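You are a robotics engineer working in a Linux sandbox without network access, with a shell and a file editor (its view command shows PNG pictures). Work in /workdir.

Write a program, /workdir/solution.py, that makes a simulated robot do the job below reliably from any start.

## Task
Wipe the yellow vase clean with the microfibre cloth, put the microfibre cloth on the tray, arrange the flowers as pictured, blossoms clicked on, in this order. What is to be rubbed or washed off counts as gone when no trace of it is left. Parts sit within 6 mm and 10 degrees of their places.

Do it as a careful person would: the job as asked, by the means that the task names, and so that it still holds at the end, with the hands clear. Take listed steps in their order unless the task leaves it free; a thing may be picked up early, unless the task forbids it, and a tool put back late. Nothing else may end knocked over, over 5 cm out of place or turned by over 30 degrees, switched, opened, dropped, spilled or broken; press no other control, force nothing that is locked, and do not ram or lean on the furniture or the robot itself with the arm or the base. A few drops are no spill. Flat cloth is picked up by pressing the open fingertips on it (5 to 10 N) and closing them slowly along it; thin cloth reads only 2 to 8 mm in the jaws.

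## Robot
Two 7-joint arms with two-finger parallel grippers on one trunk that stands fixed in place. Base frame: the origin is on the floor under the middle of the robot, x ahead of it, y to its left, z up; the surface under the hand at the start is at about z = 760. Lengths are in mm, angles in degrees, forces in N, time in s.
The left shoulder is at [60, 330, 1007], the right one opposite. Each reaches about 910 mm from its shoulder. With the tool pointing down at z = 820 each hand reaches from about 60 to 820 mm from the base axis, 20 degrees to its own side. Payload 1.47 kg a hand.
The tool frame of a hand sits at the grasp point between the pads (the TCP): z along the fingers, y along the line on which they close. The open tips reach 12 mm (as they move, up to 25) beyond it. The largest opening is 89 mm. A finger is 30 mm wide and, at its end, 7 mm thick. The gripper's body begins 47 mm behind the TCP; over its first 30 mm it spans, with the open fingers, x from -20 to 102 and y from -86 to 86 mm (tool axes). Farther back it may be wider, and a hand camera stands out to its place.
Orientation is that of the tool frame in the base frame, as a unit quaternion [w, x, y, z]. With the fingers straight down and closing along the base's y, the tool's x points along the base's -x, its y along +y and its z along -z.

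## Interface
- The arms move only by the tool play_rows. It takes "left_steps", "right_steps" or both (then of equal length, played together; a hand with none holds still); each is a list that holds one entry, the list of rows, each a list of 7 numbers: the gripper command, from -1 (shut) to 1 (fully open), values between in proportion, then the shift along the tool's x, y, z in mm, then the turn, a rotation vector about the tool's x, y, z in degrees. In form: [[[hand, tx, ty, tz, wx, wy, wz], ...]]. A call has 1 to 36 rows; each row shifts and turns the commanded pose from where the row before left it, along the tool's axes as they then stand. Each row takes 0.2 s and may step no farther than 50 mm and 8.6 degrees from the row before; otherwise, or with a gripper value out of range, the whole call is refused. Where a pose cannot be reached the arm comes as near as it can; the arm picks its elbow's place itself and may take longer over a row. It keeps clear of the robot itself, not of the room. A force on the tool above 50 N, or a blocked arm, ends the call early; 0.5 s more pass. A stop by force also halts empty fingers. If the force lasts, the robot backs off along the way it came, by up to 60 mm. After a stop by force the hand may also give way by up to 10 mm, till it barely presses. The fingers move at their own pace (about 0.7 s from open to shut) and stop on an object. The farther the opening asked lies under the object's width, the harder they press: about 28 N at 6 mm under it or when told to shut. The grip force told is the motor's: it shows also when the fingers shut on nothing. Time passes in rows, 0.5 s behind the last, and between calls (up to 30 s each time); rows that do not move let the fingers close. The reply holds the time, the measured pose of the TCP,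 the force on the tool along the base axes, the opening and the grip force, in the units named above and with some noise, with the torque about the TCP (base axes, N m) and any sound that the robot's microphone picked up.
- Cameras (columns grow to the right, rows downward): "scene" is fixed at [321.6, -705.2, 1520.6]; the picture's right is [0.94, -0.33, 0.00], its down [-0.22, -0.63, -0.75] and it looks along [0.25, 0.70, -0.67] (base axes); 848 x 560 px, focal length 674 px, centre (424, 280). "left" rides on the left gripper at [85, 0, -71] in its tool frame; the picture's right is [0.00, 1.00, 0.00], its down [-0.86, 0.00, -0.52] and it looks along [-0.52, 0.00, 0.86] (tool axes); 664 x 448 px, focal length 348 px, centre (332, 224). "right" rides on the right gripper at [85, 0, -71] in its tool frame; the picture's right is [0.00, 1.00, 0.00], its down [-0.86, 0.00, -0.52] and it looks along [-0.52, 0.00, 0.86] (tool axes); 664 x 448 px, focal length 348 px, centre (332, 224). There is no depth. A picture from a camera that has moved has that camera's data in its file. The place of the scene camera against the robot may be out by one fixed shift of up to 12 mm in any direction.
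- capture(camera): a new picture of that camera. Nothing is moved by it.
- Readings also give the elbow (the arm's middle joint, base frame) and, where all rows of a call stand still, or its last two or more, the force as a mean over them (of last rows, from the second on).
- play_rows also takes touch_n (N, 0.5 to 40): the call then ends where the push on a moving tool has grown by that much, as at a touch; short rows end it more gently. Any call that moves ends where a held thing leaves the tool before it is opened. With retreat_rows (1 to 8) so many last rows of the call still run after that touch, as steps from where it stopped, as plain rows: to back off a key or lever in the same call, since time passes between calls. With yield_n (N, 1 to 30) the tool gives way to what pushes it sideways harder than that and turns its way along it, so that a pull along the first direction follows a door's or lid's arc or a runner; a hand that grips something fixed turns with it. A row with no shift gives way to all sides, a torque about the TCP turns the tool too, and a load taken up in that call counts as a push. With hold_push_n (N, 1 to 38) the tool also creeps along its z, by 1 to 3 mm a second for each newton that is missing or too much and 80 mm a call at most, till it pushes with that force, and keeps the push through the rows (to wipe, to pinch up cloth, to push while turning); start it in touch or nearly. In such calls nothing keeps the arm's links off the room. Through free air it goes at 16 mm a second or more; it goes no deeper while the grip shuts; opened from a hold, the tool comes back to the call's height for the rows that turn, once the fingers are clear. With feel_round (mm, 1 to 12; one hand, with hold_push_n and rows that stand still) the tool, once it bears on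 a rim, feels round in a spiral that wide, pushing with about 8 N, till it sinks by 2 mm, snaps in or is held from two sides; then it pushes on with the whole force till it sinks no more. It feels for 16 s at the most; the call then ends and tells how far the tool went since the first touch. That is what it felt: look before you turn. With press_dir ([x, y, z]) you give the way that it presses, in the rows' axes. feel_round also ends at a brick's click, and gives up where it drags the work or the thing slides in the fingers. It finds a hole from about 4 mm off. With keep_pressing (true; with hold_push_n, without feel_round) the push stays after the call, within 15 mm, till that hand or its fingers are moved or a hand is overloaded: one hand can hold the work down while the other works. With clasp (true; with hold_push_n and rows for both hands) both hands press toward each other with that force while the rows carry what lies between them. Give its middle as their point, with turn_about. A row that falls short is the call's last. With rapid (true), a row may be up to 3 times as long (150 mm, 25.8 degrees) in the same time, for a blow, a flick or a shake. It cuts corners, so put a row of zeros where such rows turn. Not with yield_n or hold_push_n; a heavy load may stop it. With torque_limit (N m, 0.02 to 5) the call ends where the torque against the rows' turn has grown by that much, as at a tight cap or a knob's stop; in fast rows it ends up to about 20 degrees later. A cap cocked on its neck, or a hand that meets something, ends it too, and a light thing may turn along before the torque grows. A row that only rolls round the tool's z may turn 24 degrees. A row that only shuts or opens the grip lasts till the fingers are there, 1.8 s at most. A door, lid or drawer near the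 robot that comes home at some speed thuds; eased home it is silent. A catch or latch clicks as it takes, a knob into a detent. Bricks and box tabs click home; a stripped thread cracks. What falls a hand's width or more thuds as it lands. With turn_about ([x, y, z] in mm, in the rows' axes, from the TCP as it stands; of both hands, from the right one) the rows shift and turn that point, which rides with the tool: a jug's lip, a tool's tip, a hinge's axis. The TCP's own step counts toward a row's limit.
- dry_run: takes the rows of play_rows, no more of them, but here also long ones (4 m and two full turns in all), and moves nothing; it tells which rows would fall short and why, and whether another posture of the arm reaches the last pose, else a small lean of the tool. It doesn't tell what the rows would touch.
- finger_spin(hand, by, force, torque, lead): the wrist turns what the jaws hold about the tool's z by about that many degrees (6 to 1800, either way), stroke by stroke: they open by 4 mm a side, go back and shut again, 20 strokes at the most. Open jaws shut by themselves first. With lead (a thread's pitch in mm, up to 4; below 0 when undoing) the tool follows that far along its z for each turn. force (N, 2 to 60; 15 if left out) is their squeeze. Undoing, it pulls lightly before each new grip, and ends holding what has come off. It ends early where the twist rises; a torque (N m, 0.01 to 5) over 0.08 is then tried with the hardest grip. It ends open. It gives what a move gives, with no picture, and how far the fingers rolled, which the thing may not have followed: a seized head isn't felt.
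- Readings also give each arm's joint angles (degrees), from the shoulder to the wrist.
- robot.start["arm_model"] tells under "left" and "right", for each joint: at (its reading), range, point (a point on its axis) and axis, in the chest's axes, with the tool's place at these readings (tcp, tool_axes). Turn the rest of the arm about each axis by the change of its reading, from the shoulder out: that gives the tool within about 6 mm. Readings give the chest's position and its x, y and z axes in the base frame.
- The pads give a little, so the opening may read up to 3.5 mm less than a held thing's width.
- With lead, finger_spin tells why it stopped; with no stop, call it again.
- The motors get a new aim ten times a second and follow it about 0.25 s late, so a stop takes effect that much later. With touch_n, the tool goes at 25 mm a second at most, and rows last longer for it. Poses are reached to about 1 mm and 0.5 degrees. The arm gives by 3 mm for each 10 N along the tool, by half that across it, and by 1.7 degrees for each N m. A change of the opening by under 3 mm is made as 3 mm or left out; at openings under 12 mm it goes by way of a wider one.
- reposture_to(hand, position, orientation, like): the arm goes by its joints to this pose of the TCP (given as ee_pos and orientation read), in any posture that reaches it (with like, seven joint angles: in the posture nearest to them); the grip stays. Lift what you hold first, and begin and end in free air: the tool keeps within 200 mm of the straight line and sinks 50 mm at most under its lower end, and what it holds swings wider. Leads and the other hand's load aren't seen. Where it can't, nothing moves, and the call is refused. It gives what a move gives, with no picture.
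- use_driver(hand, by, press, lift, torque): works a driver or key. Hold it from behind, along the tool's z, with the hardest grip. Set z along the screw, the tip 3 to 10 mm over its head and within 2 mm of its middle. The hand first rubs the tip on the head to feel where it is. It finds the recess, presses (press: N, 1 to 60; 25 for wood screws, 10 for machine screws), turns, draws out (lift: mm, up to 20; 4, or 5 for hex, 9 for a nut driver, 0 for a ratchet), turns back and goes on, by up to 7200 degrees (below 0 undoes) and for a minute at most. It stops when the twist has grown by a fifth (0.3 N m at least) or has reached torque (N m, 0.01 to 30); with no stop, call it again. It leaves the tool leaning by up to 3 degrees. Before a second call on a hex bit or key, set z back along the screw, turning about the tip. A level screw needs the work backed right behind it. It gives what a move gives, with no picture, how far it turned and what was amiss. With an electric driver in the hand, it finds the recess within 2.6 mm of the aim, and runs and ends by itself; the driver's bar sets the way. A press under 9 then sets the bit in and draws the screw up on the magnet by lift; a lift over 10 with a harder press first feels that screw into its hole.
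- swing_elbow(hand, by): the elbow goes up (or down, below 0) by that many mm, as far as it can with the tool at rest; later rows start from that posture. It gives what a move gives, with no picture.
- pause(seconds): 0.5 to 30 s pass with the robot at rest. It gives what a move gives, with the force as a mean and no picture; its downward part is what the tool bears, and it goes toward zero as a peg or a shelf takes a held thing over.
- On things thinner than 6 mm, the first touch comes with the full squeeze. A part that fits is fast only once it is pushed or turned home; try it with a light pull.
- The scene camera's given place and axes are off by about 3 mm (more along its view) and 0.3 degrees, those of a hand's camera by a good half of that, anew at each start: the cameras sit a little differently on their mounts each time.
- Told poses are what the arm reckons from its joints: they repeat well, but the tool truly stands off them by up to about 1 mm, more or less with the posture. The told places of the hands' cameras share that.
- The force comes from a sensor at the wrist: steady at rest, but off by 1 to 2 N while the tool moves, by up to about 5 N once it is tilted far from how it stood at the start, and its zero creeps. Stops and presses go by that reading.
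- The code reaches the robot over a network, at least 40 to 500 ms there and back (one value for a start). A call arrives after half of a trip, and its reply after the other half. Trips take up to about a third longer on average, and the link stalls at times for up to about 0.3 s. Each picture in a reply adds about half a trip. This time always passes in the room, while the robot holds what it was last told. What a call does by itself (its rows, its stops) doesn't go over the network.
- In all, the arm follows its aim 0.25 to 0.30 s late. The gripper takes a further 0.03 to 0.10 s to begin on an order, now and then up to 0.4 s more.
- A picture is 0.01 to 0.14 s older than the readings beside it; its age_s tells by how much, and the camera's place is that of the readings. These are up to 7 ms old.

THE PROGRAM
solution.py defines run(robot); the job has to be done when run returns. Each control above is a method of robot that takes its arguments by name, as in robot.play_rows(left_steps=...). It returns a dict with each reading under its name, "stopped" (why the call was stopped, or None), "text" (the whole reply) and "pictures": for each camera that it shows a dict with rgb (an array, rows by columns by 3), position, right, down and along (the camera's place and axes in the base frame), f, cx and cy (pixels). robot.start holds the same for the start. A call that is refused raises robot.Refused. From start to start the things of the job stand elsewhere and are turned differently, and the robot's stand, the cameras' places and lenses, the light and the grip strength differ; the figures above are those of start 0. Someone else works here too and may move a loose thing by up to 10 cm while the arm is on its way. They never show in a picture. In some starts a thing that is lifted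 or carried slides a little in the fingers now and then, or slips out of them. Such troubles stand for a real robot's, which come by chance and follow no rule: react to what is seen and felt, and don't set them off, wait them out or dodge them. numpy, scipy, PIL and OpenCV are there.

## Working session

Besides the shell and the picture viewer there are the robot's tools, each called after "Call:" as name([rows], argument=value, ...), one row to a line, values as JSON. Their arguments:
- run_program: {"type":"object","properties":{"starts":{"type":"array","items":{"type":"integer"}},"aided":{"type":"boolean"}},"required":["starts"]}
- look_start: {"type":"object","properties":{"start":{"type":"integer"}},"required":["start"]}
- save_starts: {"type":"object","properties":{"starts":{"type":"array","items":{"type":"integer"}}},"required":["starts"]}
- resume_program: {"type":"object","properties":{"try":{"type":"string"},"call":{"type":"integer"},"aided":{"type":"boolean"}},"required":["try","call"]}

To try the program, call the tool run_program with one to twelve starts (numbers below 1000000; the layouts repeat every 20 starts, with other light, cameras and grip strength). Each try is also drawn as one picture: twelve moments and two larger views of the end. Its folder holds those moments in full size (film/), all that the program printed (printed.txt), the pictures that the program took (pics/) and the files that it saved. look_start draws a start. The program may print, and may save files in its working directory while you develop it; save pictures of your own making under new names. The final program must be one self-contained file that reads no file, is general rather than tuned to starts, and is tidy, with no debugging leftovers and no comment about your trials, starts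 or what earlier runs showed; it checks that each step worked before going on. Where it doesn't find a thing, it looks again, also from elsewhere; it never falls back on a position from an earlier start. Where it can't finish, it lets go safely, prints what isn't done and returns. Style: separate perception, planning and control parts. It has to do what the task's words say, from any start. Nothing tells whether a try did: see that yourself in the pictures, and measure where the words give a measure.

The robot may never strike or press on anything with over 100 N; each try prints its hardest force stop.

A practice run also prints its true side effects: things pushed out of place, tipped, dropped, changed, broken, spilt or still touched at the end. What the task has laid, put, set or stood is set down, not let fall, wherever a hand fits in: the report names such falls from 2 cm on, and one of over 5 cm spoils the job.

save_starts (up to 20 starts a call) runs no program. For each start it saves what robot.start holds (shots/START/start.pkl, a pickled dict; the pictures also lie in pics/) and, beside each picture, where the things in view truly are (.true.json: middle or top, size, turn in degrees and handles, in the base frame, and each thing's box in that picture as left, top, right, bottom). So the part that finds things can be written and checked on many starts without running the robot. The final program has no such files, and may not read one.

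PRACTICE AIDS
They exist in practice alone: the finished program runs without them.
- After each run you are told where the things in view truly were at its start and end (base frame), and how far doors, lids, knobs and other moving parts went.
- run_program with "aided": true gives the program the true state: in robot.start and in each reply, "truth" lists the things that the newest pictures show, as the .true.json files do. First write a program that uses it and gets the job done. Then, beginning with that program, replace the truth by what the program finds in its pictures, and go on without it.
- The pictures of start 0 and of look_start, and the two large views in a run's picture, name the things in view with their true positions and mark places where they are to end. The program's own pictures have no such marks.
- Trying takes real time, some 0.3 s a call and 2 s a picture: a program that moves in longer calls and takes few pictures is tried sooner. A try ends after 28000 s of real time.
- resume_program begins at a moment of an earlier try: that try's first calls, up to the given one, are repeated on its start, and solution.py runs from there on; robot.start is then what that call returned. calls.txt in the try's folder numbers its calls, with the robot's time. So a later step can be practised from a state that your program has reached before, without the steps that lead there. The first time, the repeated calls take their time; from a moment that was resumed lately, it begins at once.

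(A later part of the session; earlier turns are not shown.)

```bash
cd /workdir; cat src/h_job.py
```

```text
# =============================================================================
# Control: wiping the vase
# =============================================================================
class Wiper:
    """Wipes the vase with one hand while the other one holds it, and lays the cloth on the tray."""

    MARK, TRACE = 40.0, 5.0  # mm2 of stain that count as a mark, and as a trace of one

    def __init__(self, cell):
        self.cell, self.clean, self.cloth_away = cell, False, False
        self.turned = 0.0   # how far the vase has been turned
        self.wiped = None   # the mark as it lay before that
        self.passes = 0

    def advance(self):
        """Do the next thing that is left of the wiping."""
        for arm in self.cell.arms.values():
            if arm.held:
                return self.lay_cloth(arm)
        if self.clean:
            back = np.clip(wrap(VASE_FRONT - self.wiped.azimuth), -20, 20) - self.turned if self.wiped else 0.0
            return self.turn_vase(back) if abs(back) > 1 else self.check_cloth()
        mark = self.find_trace() if self.passes else self.inspect()
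        self.clean = mark is None
        if mark:
            self.wiped = self.wiped or replace(mark, azimuth=mark.azimuth - self.turned)
            hold, start, wipe = self.cell.planner().wipe(mark)
            turning = wrap(wipe.facing - mark.azimuth)
            return self.turn_vase(turning) if abs(turning) > 1 else self.rub(hold, start, wipe)
        return None

    def watch_vase(self, views, azimuth):
        """Add a view of the vase from about that side, and find the vase in the views."""
        cell, scene = self.cell, self.cell.scene
        arm = cell.face(origin(scene.vase) + 75 * Z, azimuth, 45, 230)
        if arm:
            views.append(cell.look(arm, origin(scene.vase)))
            place, score = find_vase(views, origin(scene.vase))
            if score < FAINT:
                raise Lost("the vase is not where it was seen")
            scene.vase = place

    def inspect(self):
        """Look at the vase from one side after the other till a whole mark shows; gives that mark."""
        views, mark = [], None
        for offset in (25, -25, 70, -70, 125, -125, 180):
            self.watch_vase(views, (self.wiped.azimuth + self.turned if self.wiped else 180.0) + offset)
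            mark, seen = find_mark(views, self.cell.scene.vase, self.MARK)
            if mark and len(views) > 1 and covered(seen, mark):
                break
        return mark

    def find_trace(self):
        """What is left of the mark that was wiped, or None."""
        views, mark = [], replace(self.wiped, azimuth=self.wiped.azimuth + self.turned)
        for offset in (20, -20, 0, 45, -45):
            self.watch_vase(views, mark.azimuth + offset)
            trace, seen = find_mark(views, self.cell.scene.vase, self.TRACE, mark)
            if len(views) > 1 and covered(seen, mark):
                return trace
        raise Trouble("the wiped spot is not seen")

    def hold_vase(self, arm, plan):
        """Take the vase by its rim."""
        cell, scene = self.cell, self.cell.scene
        cell.travel(arm, plan.joints)
        place, score = fit([cell.look(arm, origin(scene.vase))], VASE_LOOK, scene.vase, (2, 2, 0, 0, 0, 0))
        if score < FAINT:
            raise Lost("the vase is not where it was seen")
        tool, scene.vase = shifted(plan.tool, origin(place) - origin(scene.vase)), place
        arm.go(backed(tool, 25))
        if arm.touch(tool, 5, step=5):
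            raise Lost("the hand meets the vase too soon")
        if not VASE_RIM_WIDTHS[0] < arm.grip(0) < VASE_RIM_WIDTHS[1]:
            self.let_go(arm)
            raise Lost("the vase's rim is not in the fingers")

    @staticmethod
    def let_go(arm):
        arm.grip(FULL_OPENING)
        arm.refuge = backed(arm.aim, HOVER)
        arm.go(arm.refuge)

    def turn_vase(self, turning):
        """Turn the vase where it stands."""
        cell = self.cell
        for share in (1, 0.5, 0.25):
            plan = cheapest(cell.planner().rim(side, share * turning) for side in SIDES)
            if plan:
                break
        else:
            raise Trouble("the vase cannot be turned")
        arm = cell.call(plan.side)
        arm.grip(FULL_OPENING)
        self.hold_vase(arm, plan)
        axis, start = pose(origin(cell.scene.vase)), arm.tool
        try:
            arm.go(*(axis @ turn(Z, np.linspace(0, share * turning, 11)[1:]) @ inverse(axis) @ arm.aim))
        finally:
            self.turned += azimuth_of(carry(pose(axes=arm.tool[:3, :3] @ start[:3, :3].T), X))
            self.let_go(arm)

    def rub(self, hold, start, wipe):
        """Rub over the mark with the cloth, harder at each pass, while the other hand holds the vase."""
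        cell, height = self.cell, wipe.mark.height
        hand, keeper = cell.call(start.side), cell.arms[hold.side]
        keeper.grip(FULL_OPENING)
        self.pinch_cloth(hand)
        cell.travel(hand, start.joints)
        self.hold_vase(keeper, hold)
        try:
            wipe.foot = origin(cell.scene.vase)
            hand.go(wipe.ready(), wipe.tool(0, height, 38))
            if not hand.touch(wipe.tool(0, height, 0), 3, step=5):
                raise Trouble("the cloth does not meet the vase")
            offset = dot(origin(hand.tool) - origin(wipe.tool(0, height, 0)), heading(wipe.facing, 15))
            depth, self.passes = min(3 + 2 * self.passes, 9), self.passes + 1
            if not hand.move(*wipe.strokes((-1, 0, 1), offset - depth),
                             *wipe.strokes((0.5, 1.5, -0.5, -1.5, 0), offset - depth - 2),
                             wipe.tool(0, height, offset + 20), hand.refuge):
                raise Trouble(f"the wiping hand was stopped: {hand.stopped}")
        finally:
            cell.withdraw(hand)
            self.let_go(keeper)

    def pinch_cloth(self, arm):
        cell, scene = self.cell, self.cell.scene
        arm.grip(BY_FOLD.opening)
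        for _ in range(5):
            if scene.cloth is None:
                break
            toward = unit((arm.kinematics.points[0] - scene.cloth) * (1, 1, 0))
            points = scene.cloth + np.outer((0, 12, 24), toward) + (scene.ground.height(scene.cloth) - TABLE_Z) * Z
            plan = cell.planner().cloth(arm.side, points)
            if plan is None:
                raise Trouble("the cloth is out of reach")
            cell.travel(arm, plan.joints)
            before, scene.cloth = scene.cloth, find_cloth([cell.look(arm, scene.cloth)])[0]
            if scene.cloth is None or norm(scene.cloth - before) > 12:
                continue
            arm.go(shifted(plan.tool, 22 * Z))
            if arm.touch(shifted(plan.tool, -16 * Z), 4, step=5):
                commands = [*(2 * np.linspace(52, 4, 7) / FULL_OPENING - 1), -1]
                arm.play([[command, 0, 0, 0, 0, 0, 0] for command in commands], hold_push_n=7)
                arm.command, arm.aim = -1.0, arm.tool
                arm.go(arm.refuge)
                if BY_FOLD.widths[0] < arm.opening < BY_FOLD.widths[1]:
                    arm.held, scene.cloth = Held(Part("cloth", pose(30 * Z)), BY_FOLD), None
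                    return
            arm.go(arm.refuge, opening=BY_FOLD.opening)
        raise Lost("the cloth is not picked up")

    def lay_cloth(self, arm):
        cell, scene = self.cell, self.cell.scene
        points = carry(scene.ground.tray, np.array([(-15, 0, 5), (-30, 15, 5), (-50, 30, 5), (-75, 45, 5)], float))
        plan = cell.planner().cloth(arm.side, points)
        if plan is None:
            raise Trouble("the tray is out of reach")
        cell.travel(cell.call(arm.side), plan.joints)
        arm.go(shifted(plan.tool, 22 * Z), step=30)
        arm.touch(shifted(plan.tool, -5 * Z), 3, step=5)
        scene.cloth = origin(arm.release().place) * (1, 1, 0) + TABLE_Z * Z
        arm.go(arm.refuge)

    def check_cloth(self):
        """Make sure that the cloth lies on the tray, and pick it up if it does not."""
        cell, scene = self.cell, self.cell.scene
        arm = cell.face(origin(scene.ground.tray), 170, 65, 330)
        scene.cloth = find_cloth([cell.look(arm)])[0] if arm else scene.cloth
        if scene.cloth is None:
            raise Lost("the cloth is not seen")
        self.cloth_away = (np.abs(carry(inverse(scene.ground.tray), scene.cloth))[:2]
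                           < TRAY_SIZE[:2] / 2 - CLOTH_RADIUS).all()
        if not self.cloth_away:
            plan = cheapest(cell.planner().cloth(side, scene.cloth[None]) for side in SIDES)
            if plan is None:
                raise Trouble("the cloth is out of reach")
            self.pinch_cloth(cell.call(plan.side))


# =============================================================================
# Control: building the posy
# =============================================================================
class Florist:
    """Mounts the holder, the sprigs and the blossoms."""

    def __init__(self, cell):
        self.cell = cell
        self.unheard = set()  # tubes whose blossoms were pressed on without a click

    def advance(self, kind, tube):
        """Do the next thing that brings a part of that kind to its tube."""
        cell = self.cell
        arm = next((arm for arm in cell.arms.values() if arm.held), None)
        if arm is None:
            return self.pick(kind, tube)
        if arm.held.part.kind == kind and arm.held.grip.use == "pass":
            plan = cell.planner().show(arm.side, arm.held, tube)
            if plan:
                return self.hand_over(arm, plan, tube)
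        elif arm.held.part.kind == kind and arm.held.grip.use == "mount" and arm.held.misses < 2:
            plan = cell.planner().put(arm.side, arm.held, tube)
            if plan:
                cell.travel(cell.call(arm.side), plan.joints)
                return {"holder": self.seat, "sprig": self.plant}.get(kind, self.click)(arm, plan, tube)
        return self.set_down(arm)

    def pick(self, kind, tube):
        """Take up the handiest part of that kind, unless a closer look calls for another plan."""
        cell, scene = self.cell, self.cell.scene
        parts = [part for part in scene.loose if part.kind == kind]
        first = cell.planner().pick(parts, tube) if parts else None
        if first is None:
            raise Lost(f"no {NAMES[kind]} is seen within reach")
        arm, part = cell.call(first.side), first.part
        arm.grip(first.grip.opening)
        cell.travel(arm, first.joints)
        ahead = carry(inverse(arm.aim), part.middle())[0] - 5
        cell.relocate(cell.peek(arm, part.middle(), [(ahead, 45), (ahead, -45)]), part)
        plan = cell.planner().pick([part], tube)
        if plan is None or plan.side != arm.side or arm.error(backed(plan.tool, HOVER)) > 80:
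            return
        if plan.grip is not first.grip:
            arm.grip(plan.grip.opening)
        cell.travel(arm, plan.joints)
        look = PART_LOOKS[kind]
        if match([cell.look(arm, part.middle())], look, part.place) < 0.4 * match(part.views[-1:], look, part.place):
            return
        for other in scene.loose:  # the fingers may disturb them
            other.views = []
        scene.misses.append(plan.tool)
        self.close_in(arm, plan.tool)
        arm.seize(part, plan.grip)
        scene.misses.pop()
        scene.loose.remove(part)
        arm.refuge = shifted(arm.aim, lift_of(part))
        arm.go(arm.refuge, step=20)

    @staticmethod
    def close_in(arm, tool):
        """Bring the open fingers around a part."""
        if arm.touch(tool, 4, step=5):
            if dot(origin(tool) - origin(arm.tool), axis_of(tool)) > 3:
                raise Trouble(f"the {arm.side} fingers meet something on their way")
            arm.move(backed(arm.aim, 1))

    def hand_over(self, giver, showing, tube):
        """Pass the sprig to the other hand, which takes it by the bud; if that fails, lay it down."""
        cell, taker = self.cell, giver.partner
        cell.park(taker)
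        cell.travel(giver, showing.joints)
        taker.grip(FULL_OPENING)
        try:
            for views in cell.flanks([taker], giver.load().place, (5, 25), giver):
                sprig = find_shown(views, giver.load(), giver.held.grip, axis_of(giver.tool, 1))
                if sprig.score > SURE:
                    break
            else:
                raise Trouble("the bud is not made out in the hand")
            giver.held.part.place = inverse(giver.tool) @ sprig.place
            planner = cell.planner()
            plan = planner.take(taker.side, sprig.place, giver.kinematics.obstacles(giver.joints, giver.held.leaving()),
                                planner.lean_costs(taker.side, "sprig", tube))
            if plan is None:  # it has to be shown in another way
                return
            taker.grip(BY_BUD.opening)
            cell.travel(taker, plan.joints)
            self.close_in(taker, plan.tool)
            taker.seize(sprig, BY_BUD)
        except Trouble:
            cell.withdraw(taker)
            self.set_down(giver)
            raise
        giver.release()
        taker.refuge, giver.refuge = taker.aim, backed(giver.aim, HOVER)
        giver.go(giver.refuge)

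    def set_down(self, arm):
        """Set what the hand holds on a free spot of the table."""
        cell = self.cell
        if arm.held.part.kind in BLOSSOM_LOOKS:
            part = find_held([cell.look(arm)], arm.held.part, arm.held.grip)
            arm.held.part = part if part.score > CLEAR else arm.held.part
        plan = cell.planner().rest(arm.side, arm.held)
        if plan is None:
            raise Trouble(f"there is no room to set the {NAMES[arm.held.part.kind]} down")
        cell.travel(cell.call(arm.side), plan.joints)
        arm.go(shifted(plan.tool, 14 * Z))
        arm.touch(shifted(plan.tool, -6 * Z), 2.5, step=3)
        cell.scene.loose.append(arm.release())
        arm.go(backed(arm.aim, 40), arm.refuge)

    def study(self, arm, target, offsets):
        """Measure how the part sits in the waiting hand; gives views of the target with that part blanked out."""
        views = self.cell.peek(arm, target, offsets)
        part = find_held(views, arm.held.part, arm.held.grip)
        if part.score < CLEAR:
            self.set_down(arm)
            raise Trouble(f"the {NAMES[part.kind]} is not made out in the hand")
        arm.held.part = part
        return past_load(views, part)

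    def aim_at(self, arm, plan, tube):
        """The tool pose that mounts the part as it now sits, or None if that is far from the planned one."""
        seats = self.cell.scene.seats(arm.held.part.kind, tube)
        if arm.held.part.kind != "holder":
            seats = seats[0] @ turn(Z, np.arange(360.0))
        tool = nearest(seats @ inverse(arm.held.part.place), plan.tool)
        near = norm(origin(tool) - origin(plan.tool)) < 20 and norm(turn_between(tool, plan.tool)) < 10
        return tool if near else None

    def seat(self, arm, plan, tube):
        """Set the holder into the vase."""
        cell, scene = self.cell, self.cell.scene
        views = self.study(arm, origin(scene.vase) + 100 * Z, 55 * CROSS)
        place, score = max(fit(views, VASE_LOOK, scene.vase, (3, 3, 0, 0, 0, 0)), find_vase(views, origin(scene.vase)),
                           key=lambda found: found[1])
        if score < FAINT:
            raise Lost("the vase is not where it was seen")
        scene.vase = place
        tool = self.aim_at(arm, plan, tube)
        if tool is None:
            return
        arm.go(shifted(tool, 32 * Z))
        arm.touch(shifted(tool, -6 * Z), 4)
        if dot(origin(arm.tool) - origin(tool), Z) > 5:
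            raise Trouble("the holder catches on the vase's rim")
        holder = arm.release()
        arm.refuge = backed(arm.aim, HOVER)
        arm.go(arm.refuge)
        holder = refit_part(cell.peek(arm, holder.middle(), 40 * CROSS[::2]), holder)
        if holder.score < CLEAR:
            raise Lost("the holder is not seen in the vase")
        if abs(origin(holder.place)[2] - TABLE_Z - HOLDER_SEAT) > 5 or angle_between(axis_of(holder.place), Z) > 7:
            scene.loose.append(holder)
            raise Trouble("the holder does not sit straight")
        scene.put_holder(holder.place)

    @staticmethod
    def feel_in(arm, tool, out, depth, offsets, force, slant=np.zeros(3)):
        """Bring a peg and its hole together along the direction out, trying the sideways offsets in turn.

        At the tool pose they are home, so deep inside each other. For each mm by which the hole's rim
        is met too early, that pose is shifted by slant.
        """
        across = frame(np.zeros(3), out, axis_of(tool, 0))[:3, :2]
        for offset in offsets @ across.T:
            start, goal = shifted(tool, offset + (depth + 5) * out), shifted(tool, offset - (5 + depth / 4) * out)
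            arm.go(start)
            met = arm.touch(goal, force, step=force)  # the lighter the touch, the shorter the rows
            short = dot(origin(arm.tool) - origin(tool), out)
            if met and short < min(depth / 2, 5):
                return
            arm.move(start, step=20)
            if not met:
                break
            early = short + 1 - depth
            tool = shifted(tool, early * slant * (abs(early) < 10))
        arm.held.misses += 1
        raise Trouble(f"the {NAMES[arm.held.part.kind]} does not find its seat")

    def plant(self, arm, plan, tube):
        """Stick the sprig's stem into its tube."""
        cell, scene = self.cell, self.cell.scene
        if not cell.follow_posy(self.study(arm, origin(scene.holder), 55 * CROSS), CLEAR):
            raise Lost("the holder is not where it was seen")
        tool, seat = self.aim_at(arm, plan, tube), scene.seats("sprig", tube)[0]
        if tool is None:
            return
        sight = origin(seat) - carry(tool, origin(CAMERA_IN_TOOL))  # along it, the stem's end is known least
        self.feel_in(arm, tool, axis_of(seat), SPRIG_SINKS, 2.5 * PROBES[[0, 0, 1, 2, 3, 4]], 3.0,
                     sight / dot(sight, axis_of(seat)))
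        arm.release()
        scene.sprigs[tube] = inverse(scene.holder) @ seat
        arm.refuge = backed(arm.aim, 40)
        arm.go(arm.refuge)
        self.review(arm, [tube])

    def click(self, arm, plan, tube):
        """Press the blossom onto the peg of its sprig."""
        cell, scene = self.cell, self.cell.scene
        views = self.study(arm, carry(scene.sprig(tube).place, BUD_TOP * Z), 35 * CROSS)
        if arm.held.misses or not self.follow(views, tube):
            self.seek(tube)
            cell.travel(arm, plan.joints)
        tool, sprig = self.aim_at(arm, plan, tube), scene.sprig(tube).place
        if tool is None:
            return
        arm.heard = ""
        self.feel_in(arm, tool, axis_of(sprig), PEG_SINKS, 1.6 * PROBES, 2.0)
        clicked = self.press_home(arm, tube, (15, 18))
        arm.release()
        scene.blossoms.add(tube)
        arm.refuge = backed(arm.aim, 40)
        arm.go(arm.refuge)
        self.review(arm, [tube])
        if not clicked:
            self.nudge(tube)

    def press_home(self, arm, tube, forces):
        """Press on the blossom with one force after the other; tells whether it has clicked."""
        scene = self.cell.scene
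        # Aimed at the vase's belly, the push tips neither the holder nor the vase.
        push = origin(scene.vase) + 55 * Z - carry(scene.sprig(tube).place, BUD_TOP * Z)
        for force in forces:
            if "snap" not in arm.heard:
                arm.press(force, push)
        return "snap" in arm.heard

    def nudge(self, tube):
        """Press a blossom that has not clicked with the shut fingertips, which cannot slide on it."""
        cell = self.cell
        self.unheard.add(tube)
        plan = cheapest(cell.planner().nudge(side, tube) for side in SIDES)
        if plan:
            arm = cell.call(plan.side)
            cell.travel(arm, plan.joints)
            arm.grip(0)
            arm.heard = ""
            arm.go(backed(plan.tool, 4))
            if arm.touch(backed(plan.tool, -14), 2, step=2) and self.press_home(arm, tube, (20, 26)):
                self.unheard.remove(tube)
            arm.go(arm.refuge)
            self.review(arm, [tube])

    def follow(self, views, tube, look=BUD_LOOK, least=SURE_OF_BUD):
        """Whether the views show the blossom of that tube in its place, or else its bud; notes how the sprig leans."""
        scene = self.cell.scene

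        def find():
            seat = scene.seats("sprig", tube)[0]
            crowned = tube in scene.blossoms
            return find_crowned(views, blossom_colour(tube), seat) if crowned else find_planted(views, look, seat, least)

        place = find()
        if place is None and self.cell.follow_posy(views):
            place = find()
        if place is not None:
            scene.sprigs[tube] = inverse(scene.holder) @ place
        return place is not None

    def seek(self, tube):
        """Look from other places for what was last mounted in the tube; strike it off if it is not there."""
        cell, scene = self.cell, self.cell.scene
        arms = [arm for arm in cell.arms.values() if arm.held] or cell.arms.values()
        for views in cell.flanks(arms, scene.sprig(tube).place, (50, 70) if tube in scene.blossoms else (5, 25)):
            if self.follow(views, tube, TOP_LOOK, SURE):
                return
        if tube in scene.blossoms:
            scene.blossoms.remove(tube)
        else:
            del scene.sprigs[tube]
        raise Lost("a flower is not seen in its place")

    def review(self, arm, tubes):
        """Make sure of what was last mounted in the tubes: from the waiting hand, and then from elsewhere."""
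        target = np.mean([carry(self.cell.scene.sprig(tube).place, BUD_TOP * Z) for tube in tubes], axis=0)
        views = self.cell.peek(arm, target, 35 * CROSS[:3]) if arm else []
        for tube in tubes:
            if not (views and self.follow(views, tube)):
                self.seek(tube)


# =============================================================================
# Control: the job
# =============================================================================
class Job:
    """Takes the steps in their order, and recovers from troubles as long as there is hope."""

    def __init__(self, robot):
        self.cell = Cell(robot)
        self.wiper, self.florist = Wiper(self.cell), Florist(self.cell)
        self.lost, self.checked = True, False

    def next_step(self):
        """The name of the first step that is not done and the call that takes it further, or None."""
        if not self.wiper.cloth_away:
            return "wiping", self.wiper.advance
        for step in self.cell.scene.steps_left():
            return step, lambda: self.mount(*step)
        return None if self.checked else ("check", self.check)

    def mount(self, kind, tube):
        scene = self.cell.scene
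        idle = not any(arm.held for arm in self.cell.arms.values())
        if idle and self.cell.fresh != kind and not any(part.kind == kind and part.score > SURE for part in scene.loose):
            self.cell.survey()  # what lay over the part may be gone by now
        self.florist.advance(kind, tube)

    def check(self):
        """Look whether all still holds."""
        scene = self.cell.scene
        self.florist.review(self.cell.face(carry(scene.sprig(0).place, BUD_TOP * Z), 180, 70, 200), sorted(scene.blossoms))
        self.wiper.check_cloth()
        self.checked = self.wiper.cloth_away

    def put_down(self, arm):
        if arm.held:
            (self.wiper.lay_cloth if arm.held.grip is BY_FOLD else self.florist.set_down)(arm)

    def work(self):
        calls, troubles = collections.Counter(), collections.Counter()
        while self.next_step():
            name, advance = self.next_step()
            calls[name] += 1
            if calls[name] > 30 or troubles[name] > 7:
                return
            try:
                for arm in self.cell.arms.values():
                    self.cell.withdraw(arm)
                if self.lost:
                    for arm in self.cell.arms.values():
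                        self.put_down(arm)
                    self.cell.survey()
                    self.lost = False
                advance()
            except Trouble as trouble:
                print(f"Trouble: {trouble}.")
                self.lost |= isinstance(trouble, Lost)
                troubles[name] += 1

    def finish(self):
        """Put down whatever a hand still holds and take the hands away."""
        for arm in self.cell.arms.values():
            for _ in range(3):
                try:
                    self.cell.withdraw(arm)
                    self.put_down(arm)
                    self.cell.park(arm)
                    break
                except Trouble as trouble:
                    print(f"Trouble: {trouble}.")

    def report(self):
        scene = self.cell.scene
        left = ["wiping the vase"] * (not self.wiper.clean) + ["the cloth on the tray"] * (not self.wiper.cloth_away)
        left += [f"mounting a {NAMES[kind]}" for kind, _ in scene.steps_left()] if scene else ["the posy"]
        left += [f"the click of a {NAMES[blossom_colour(tube)]}" for tube in self.florist.unheard]
        print("Not done: " + "; ".join(left) + "." if left else "Done.")


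def run(robot):
    job = Job(robot)
    job.work()
    job.finish()
    job.report()
```

```bash
cd /workdir; cat src/e_scene.py | head -330
```

```text
# =============================================================================
# Planning: the scene
# =============================================================================
def box(place, centre, half):
    return place @ pose(centre), np.array(half, float)


def ground_obstacles(ground):
    """The stand, the tray with the bottle, the unseen corner behind it, the leaflet and the cabinet at the left."""
    rods = [(carry(ground.stand, top * (1, 1, 0)), carry(ground.stand, top - drop * Z), radius)
            for tops, drop, radius in ((STAND_SOCKETS, 7, 11.0), (STAND_PEGS, 2, 4.0)) for top in tops]
    foot = origin(ground.bottle)
    rods += [(foot + 30 * Z, foot + 120 * Z, BOTTLE_RADIUS + 4),
             (foot + 160 * Z, foot + (BOTTLE_HEIGHT - 40) * Z, 55.0)]
    length, width, _ = TRAY_SIZE / 2
    slope = LEAFLET_FACE[2] - LEAFLET_FACE[1]
    face = ground.leaflet @ frame(LEAFLET_FACE.mean(0), slope, X)
    boxes = [box(ground.stand, (0, 0, 0), STAND_SIZE * (0.5, 0.5, 1) + (2, 2, 0)),
             box(ground.tray, (0, 0, 0), (length, width, TRAY_SIZE[2])),
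             box(ground.tray, (2 - length, 0, 0), (5, width + 2, TRAY_RIM)),
             box(ground.tray, (0, width - 2, 0), (length, 5, TRAY_RIM)),
             box(ground.tray, (length + 200, 0, 0), (205, 700, 450)),
             box(ground.tray, (length, width + 210, 0), (length - 20, 200, 450)),
             box(face, (5, 0, 0), (12, LEAFLET_FACE[1, 1] + 6, norm(slope) / 2 + 4)),
             box(ground.leaflet, (68, 0, 0), (32, LEAFLET_FACE[1, 1] + 6, LEAFLET_FACE[2, 2] + 4)),
             box(ground.table, (560, TABLE_WIDTH + 400, 0), (400, 400, 1500))]
    return Obstacles(rods, boxes)


def vase_obstacles(vase):
    foot = origin(vase)
    rim = foot + ring(31, VASE_HEIGHTS[-1] - 6, 8)
    return Obstacles([(foot + 40 * Z, foot + 52 * Z, 53.0), (foot + 60 * Z, foot + 105 * Z, 38.0)]
                     + [(a, b, 7.0) for a, b in zip(rim, np.roll(rim, 1, 0))])


def part_obstacles(parts, shrink=0.0):
    return Obstacles([(a, b, radius - shrink) for part in parts for a, b, radius in part.rods()], floor=0.0)


# Till the table is seen, the arms keep high over it and away from its left end.
UNSEEN_TABLE = Obstacles(boxes=[box(pose(), (700, 0, TABLE_Z), (480, 900, 270)),
                                box(pose(), (730, 1000, TABLE_Z), (400, 400, 1500))])


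@dataclass
class Scene:
    """Where things are, as far as is known."""
    ground: Ground
    vase: np.ndarray
    cloth: np.ndarray = None
    loose: list = field(default_factory=list)
    holder: np.ndarray = None                     # its pose, once it sits in the vase
    sprigs: dict = field(default_factory=dict)    # tube -> pose in the holder's frame, turned as its blossom is
    blossoms: set = field(default_factory=set)    # the tubes whose sprigs bear one
    misses: list = field(default_factory=list)    # tool poses of grasps that failed

    def put_holder(self, place):
        """Note that the holder sits in the vase at that place."""
        self.holder = frame(origin(place), Z, axis_of(place, 0))
        self.vase = pose(origin(place) * (1, 1, 0) + TABLE_Z * Z)

    def sprig(self, tube):
        return Part("sprig", self.holder @ self.sprigs[tube])

    def blossom(self, tube):
        return Part(blossom_colour(tube), self.sprig(tube).place @ pose(BUD_TOP * Z))

    def flowers(self):
        return [self.sprig(tube) for tube in self.sprigs] + [self.blossom(tube) for tube in self.blossoms]

    def mounted(self):
        return [] if self.holder is None else [Part("holder", self.holder), *self.flowers()]

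    def steps_left(self):
        """Kinds and tubes of the parts still to be mounted, in the leaflet's order; the far left first."""
        tubes = list(range(len(HOLDER_MOUTHS)))
        if self.holder is not None:
            tubes[1:] = sorted(tubes[1:], key=lambda tube: -axis_of(self.holder @ HOLDER_MOUTHS[tube]) @ (1, 2, 0))
        return ([("holder", None)] * (self.holder is None)
                + [("sprig", tube) for tube in tubes if tube not in self.sprigs]
                + [(blossom_colour(tube), tube) for tube in tubes if tube not in self.blossoms])

    def seats(self, kind, tube):
        """The poses in which a part is mounted, one for each way that it may be turned."""
        if kind == "holder":
            return pose(origin(self.vase) + HOLDER_SEAT * Z) @ turn(Z, HOLDER_YAW + np.arange(4) * 90.0)
        rolls = turn(Z, np.arange(0, 360, 15))
        if kind == "sprig":
            return self.holder @ HOLDER_MOUTHS[tube] @ pose(-SPRIG_SINKS * Z) @ rolls
        return self.sprig(tube).place @ pose(BUD_TOP * Z) @ rolls

    def fixed(self):
        """All obstacles but the loose parts and the cloth."""
        return ground_obstacles(self.ground) + vase_obstacles(self.vase) + part_obstacles(self.mounted())

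    def soft(self):
        """The loose parts and the cloth as obstacles."""
        half = (CLOTH_RADIUS, CLOTH_RADIUS, 1.8 * CLOTH_HEIGHT)
        cloth = [] if self.cloth is None else [box(pose(), self.cloth, half)]
        return part_obstacles(self.loose) + Obstacles(boxes=cloth, floor=0.0)

    def obstacles(self):
        return self.fixed() + self.soft()

    def spots_for(self, kind, step, around=None, radius=150.0):
        """Points on the surfaces where a loose part of that kind may be."""
        if kind == "sprig":  # its leaves may stand out over an edge or a socket
            return self.ground.open_spots(step, around, radius, -25.0)
        points = self.ground.open_spots(step, around, radius, 8.0)
        return points[self.fixed().distance(points + 14 * Z) > 1]

    def covers(self, kind):
        """Convex pieces over what might be mistaken for a loose part of that kind."""
        pieces = [carry(self.ground.leaflet, LEAFLET_FACE), *part_pieces(self.mounted())]
        pieces += [carry(self.vase, piece) for piece in VASE_LOOK.pieces]
        if self.cloth is not None and kind not in BLOSSOM_LOOKS:
            pieces.append(self.cloth + rod(1.5 * CLOTH_RADIUS, 5, CLOTH_HEIGHT))
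        return pieces


def blossom_colour(tube):
    return "pink" if tube else "white"


# =============================================================================
# Planning: grasps
# =============================================================================
@dataclass(frozen=True)
class Grip:
    """A way to hold a thing."""
    name: str
    use: str         # what the hand can do with the thing then: "mount" it, "pass" it on or only "rest" it
    opening: float   # with which the fingers come and go
    widths: tuple    # between which the shut fingers read if they hold it
    heights: tuple   # of the gripped spot on the thing's axis, the best first
    depths: tuple    # of the fingertips beyond that spot, the best first
    slack: tuple     # how far it may sit off in the fingers: across, between them, along its axis, and turns
    cost: float = 0.0

    def reach(self):
        return finger_reach(np.mean(self.widths))

    def holds(self, azimuths, leans):
        """Tool poses that come down on the thing's axis, leaning with the camera on the lower side."""
        tools = pose(self.heights[0] * Z) @ turn(Z, azimuths) @ turn(Y, leans) @ turn(X, 180)
        return backed(tools, self.reach() - self.depths[0] + np.abs(leans) / 12 * (self.name == "bud"))


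BY_TUBE = Grip("tube", "mount", 36, (9, 17), (50,), (9,), (2.5, 1.5, 1.5, 1, 4, 5))
BY_PETALS = Grip("petals", "mount", 50, (22, 39), (PETAL_HEIGHT,), (11,), (2.5, 1.5, 1.0, 3, 5, 8))
BY_BUD = Grip("bud", "mount", 30, (7.5, 14), (107,), (5,), (1.8, 1, 1.2, 1.2, 5, 0))
BY_STEM = Grip("stem", "pass", 22, (2, 8), (26, 18, 33, 10), (8, 6, 4.5, 3, 1.5), (2.5, 1.5, 3, 1.5, 6, 0), 1.5)
BY_LEAVES = Grip("leaves", "pass", 52, (3, 42), (70,), (12, 9, 6), (4, 4, 4, 10, 10, 0), 3.5)
BY_HEAD = Grip("head", "rest", 20, (4, 14), (114, 118), (8, 6, 4), (3, 2, 3, 3, 10, 0), 6.0)
BY_SIDES = Grip("sides", "rest", 50, (20, 39), (22, 16), (11, 8), (3, 3, 3, 8, 8, 10), 4.0)
BY_FOLD = Grip("fold", "rest", 60, (2.5, 35), (), (), ())
BLOSSOM_GRIPS = (BY_PETALS, BY_SIDES, replace(BY_SIDES, opening=43, cost=5.5))
# The grips for each kind of part: first the one from its top, then ever less handy ones from any side.
GRIPS = {"holder": (BY_TUBE,), "pink": BLOSSOM_GRIPS, "white": BLOSSOM_GRIPS,
         "sprig": (BY_BUD, BY_STEM, replace(BY_STEM, opening=14, cost=2.5), BY_LEAVES, BY_HEAD)}
LEAN_COSTS = {"tube": {-20: 0.6, -10: 0.2, 0: 0.0, 10: 0.15, 20: 0.5},
              "petals": {0: 0.1, 10: 0.0, 20: 0.2, 30: 0.7, 40: 1.5},
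              "bud": {0: 0.0, 10: 0.3, 20: 0.9}}
HOVER = 60.0        # the hand waits so far behind a grasp
RISES = {"holder": 70.0, "sprig": 75.0, "pink": 32.0, "white": 32.0}  # a held part waits so far over its seat
DETOUR_COST = 4.5   # of setting a part down and taking it anew
PARKS = {"left": (170, 580, 1150), "right": (170, -580, 1150)}


@dataclass
class Held:
    """A thing in a hand, with its pose in the tool frame, and how often it has missed its seat."""
    part: Part
    grip: Grip
    misses: int = 0

    def hand(self):
        return np.vstack([hand_balls(np.mean(self.grip.widths)), self.part.balls()])

    def leaving(self):
        """Balls that fill the hand as it lets go and draws back."""
        hand = hand_balls(self.grip.opening)
        return np.vstack([hand, *(hand[2 * FINGER_BALLS:] - (0, 0, back, 0) for back in (HOVER / 2, HOVER))])

    def hand_up(self):
        """The turn about the part's axis that brings the hand to the part's x side."""
        return turn(Z, -azimuth_of((0.3, 0, -1) @ self.part.place[:3, :3]))


@dataclass
class Plan:
    """A tool pose, the joint angles from which the hand comes to it, and what that costs."""
    side: str
    tool: np.ndarray
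    joints: np.ndarray
    cost: float
    grip: Grip = None
    part: Part = None


def fingers_gap(obstacles, hand, tools):
    fingers = hand[:2 * FINGER_BALLS]
    return obstacles.clearance(carry(tools, fingers[:, :3]), fingers[:, 3])


def cheapest(plans):
    return min((plan for plan in plans if plan), key=lambda plan: plan.cost, default=None)


def axial_grasps(part, grip):
    """Tool poses that take the part from its top, with their leans and costs."""
    steps = {"tube": np.arange(45, 360, 90), "petals": np.arange(0, 360, 18), "bud": np.arange(0, 360, 20)}
    azimuths, leans = grid(steps[grip.name], list(LEAN_COSTS[grip.name]))
    costs = np.array([LEAN_COSTS[grip.name][lean] for lean in leans])
    if grip is BY_PETALS:  # three petals on the pads hold better than two
        costs += 0.8 * (azimuths % 36 == 0)
    return part.place @ grip.holds(azimuths, leans), leans, costs


def side_grasps(part, grip, risk):
    """Tool poses that take the part from above as it lies, the best for each direction, and their costs with risk."""
    axis, sprig = axis_of(part.place), part.kind == "sprig"
    azimuths, leans, spins = grid(np.arange(0, 360, 30), np.arange(0, 76, 15) if sprig else (0, 20, 40),
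                                  np.arange(0, 360, 180 if sprig else 30))
    fingers = -heading(azimuths, 90 - leans)
    ways = frame(np.zeros(3), fingers, axis if sprig else heading(azimuth_of(axis))) @ turn(Z, spins)
    costs = leans / 90 + (np.abs(fingers @ axis) / 2 if sprig else 0.5 * np.sin(np.radians(spins)) ** 2)
    kept = ((leans > 0) | (azimuths == 0)) & ((np.abs(fingers @ axis) < 0.52) | (not sprig))
    shifts = [(0, 0)] + [(7, 0), (-7, 0), (0, 2), (0, -2)] * (not sprig)
    spot, depth, shift = np.array(grid(*(range(len(v)) for v in (grip.heights, grip.depths, shifts))), int)
    offsets = np.column_stack([np.array(shifts)[shift], np.array(grip.depths)[depth] - grip.reach()])
    tools = pose(carry(part.place, along(*grip.heights))[spot]) @ ways[kept, None] @ pose(offsets)
    extra = risk(tools) + 0.06 * spot ** 2 + 0.08 * depth ** 2 + 0.4 * (shift > 0)
    if not sprig:  # a blossom can only be stood up if no part of the hand is then under its foot
        hand = hand_balls(grip.opening)
        extra += 3 * ((carry(inverse(part.place) @ tools, hand[:, :3])[..., 2] - hand[:, 3]).min(-1) < 2.5)
    best = (np.arange(len(tools)), extra.argmin(1))
    return tools[best], costs[kept] + extra[best]


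def parked(kinematics, side):
    """Joint angles at which the arm is out of the way."""
    return kinematics.solve(frame(PARKS[side], -Z, np.subtract(PARKS[side], kinematics.points[0]))[None])[0][0]


def opposite(side):
    return SIDES[1 - SIDES.index(side)]


class Planner:
    """Chooses hands, grasps and postures in the scene; joints holds each arm's present angles."""

    def __init__(self, scene, kinematics, joints):
        self.scene, self.kinematics, self.joints = scene, kinematics, joints
        self.parks = {side: arm.obstacles(parked(arm, side), hand_balls(FULL_OPENING), 15)
                      for side, arm in kinematics.items()}

    def rate(self, side, hand, obstacles, stages, least_gap, costs):
        """Joint angles at the first stage and full costs of the candidates that pass through the stages."""
        joints, full = np.zeros((len(costs), 7)), np.full(len(costs), np.inf)
        worth = np.flatnonzero(np.isfinite(costs))
        reach = Reach(self.kinematics[side], hand, obstacles)
        joints[worth], strain = reach.rate([stage[worth] for stage in stages], least_gap)
        worth, strain = worth[np.isfinite(strain)], strain[np.isfinite(strain)]
        if len(worth):
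            room = replace(reach, obstacles=obstacles + self.parks[opposite(side)]).gap(joints[worth])
            full[worth] = (costs[worth] + strain + norm(joints[worth] - self.joints[side]) / 400
                           + np.where(room < least_gap, np.inf, np.clip(1 - room / 20, 0, 1) ** 2))
        return joints, full

    def choose(self, side, hand, obstacles, stages, least_gap, costs):
        """The plan for the cheapest candidate's last stage, or None."""
        joints, costs = self.rate(side, hand, obstacles, stages, least_gap, costs)
        if not np.isfinite(costs).any():
            return None
        best = costs.argmin()
        return Plan(side, stages[-1][best], joints[best], costs[best])

    @staticmethod
    def tightness(hand, obstacles, tools, wanted=10.0):
        """A cost for coming near the rods among the obstacles."""
        gaps = Obstacles(obstacles.rods, floor=0.0).clearance(carry(tools, hand[:, :3]), hand[:, 3])
        return 1.5 * np.clip(1 - gaps / wanted, 0, None) ** 2

    def put(self, side, held, tube):
        """How the hand mounts what it holds."""
        kind, place = held.part.kind, held.part.place
        seats = self.scene.seats(kind, tube)
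        tools, way = seats @ inverse(place), axis_of(seats[0]) * RISES[kind]
        hand, obstacles = hand_balls(held.grip.opening), self.scene.obstacles()
        joint = carry(seats[0], SPRIG_SINKS * Z * (kind == "sprig"))
        sight = np.linspace(joint, carry(shifted(tools, way / 2), origin(CAMERA_IN_TOOL)), 12)[2:]
        others = [part for part in self.scene.flowers() if norm(carry(part.place, BUD_TOP * Z) - joint) > 10]
        costs = np.clip(1 - part_obstacles(others).distance(sight).min(0) / 8, 0, 2) / 2
        costs += self.tightness(hand, part_obstacles(self.scene.flowers()), tools)
        stages = [shifted(tools, way), backed(tools, 40), shifted(tools, way / 2), tools]
        return self.choose(side, hand, obstacles, stages, 2.0, costs)

    def lean_costs(self, side, kind, tube):
        """For each lean of a grasp from the top, what it costs to mount the part with that hand."""
        grip, costs = GRIPS[kind][0], {}
        for lean in LEAN_COSTS[grip.name]:
            plan = self.put(side, Held(Part(kind, inverse(grip.holds(45.0, lean))), grip), tube)
            costs[lean] = plan.cost if plan else np.inf
        return costs

    def pick(self, parts, tube):
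        """Which of the parts to take for the tube, with which hand and how."""
        kind, best = parts[0].kind, None
        sequels = {side: self.lean_costs(side, kind, tube) for side in SIDES}
        for grip in GRIPS[kind]:
            if best is None or best.cost > grip.cost + 1:
                best = cheapest([best, *(plan for part in parts for plan in self._picks(part, grip, sequels))])
        return best

    def _picks(self, part, grip, sequels):
        others, fixed = [other for other in self.scene.loose if other is not part], self.scene.fixed()
        obstacles = fixed + part_obstacles([part]) + part_obstacles(others, shrink=3.0)
        hand, shut = hand_balls(grip.opening), hand_balls(np.mean(grip.widths))

        def risk(tools):
            """What it costs that the fingers come near things there, or have missed there before."""
            hard = fixed.near(part.middle(), 160)
            clear = ((fingers_gap(obstacles.near(part.middle(), 160), hand, tools) > 1.2)
                     & (fingers_gap(hard, shut, tools) > 0.2))
            posts = fingers_gap(Obstacles(hard.rods, floor=0.0), hand, tools)
            costs = np.where(clear, np.clip(1.5 - posts / 4, 0, None), np.inf)
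            for miss in self.scene.misses:
                alike = (axis_of(tools) @ axis_of(miss) > 0.94) & (np.abs(axis_of(tools, 1) @ axis_of(miss, 1)) > 0.9)
```

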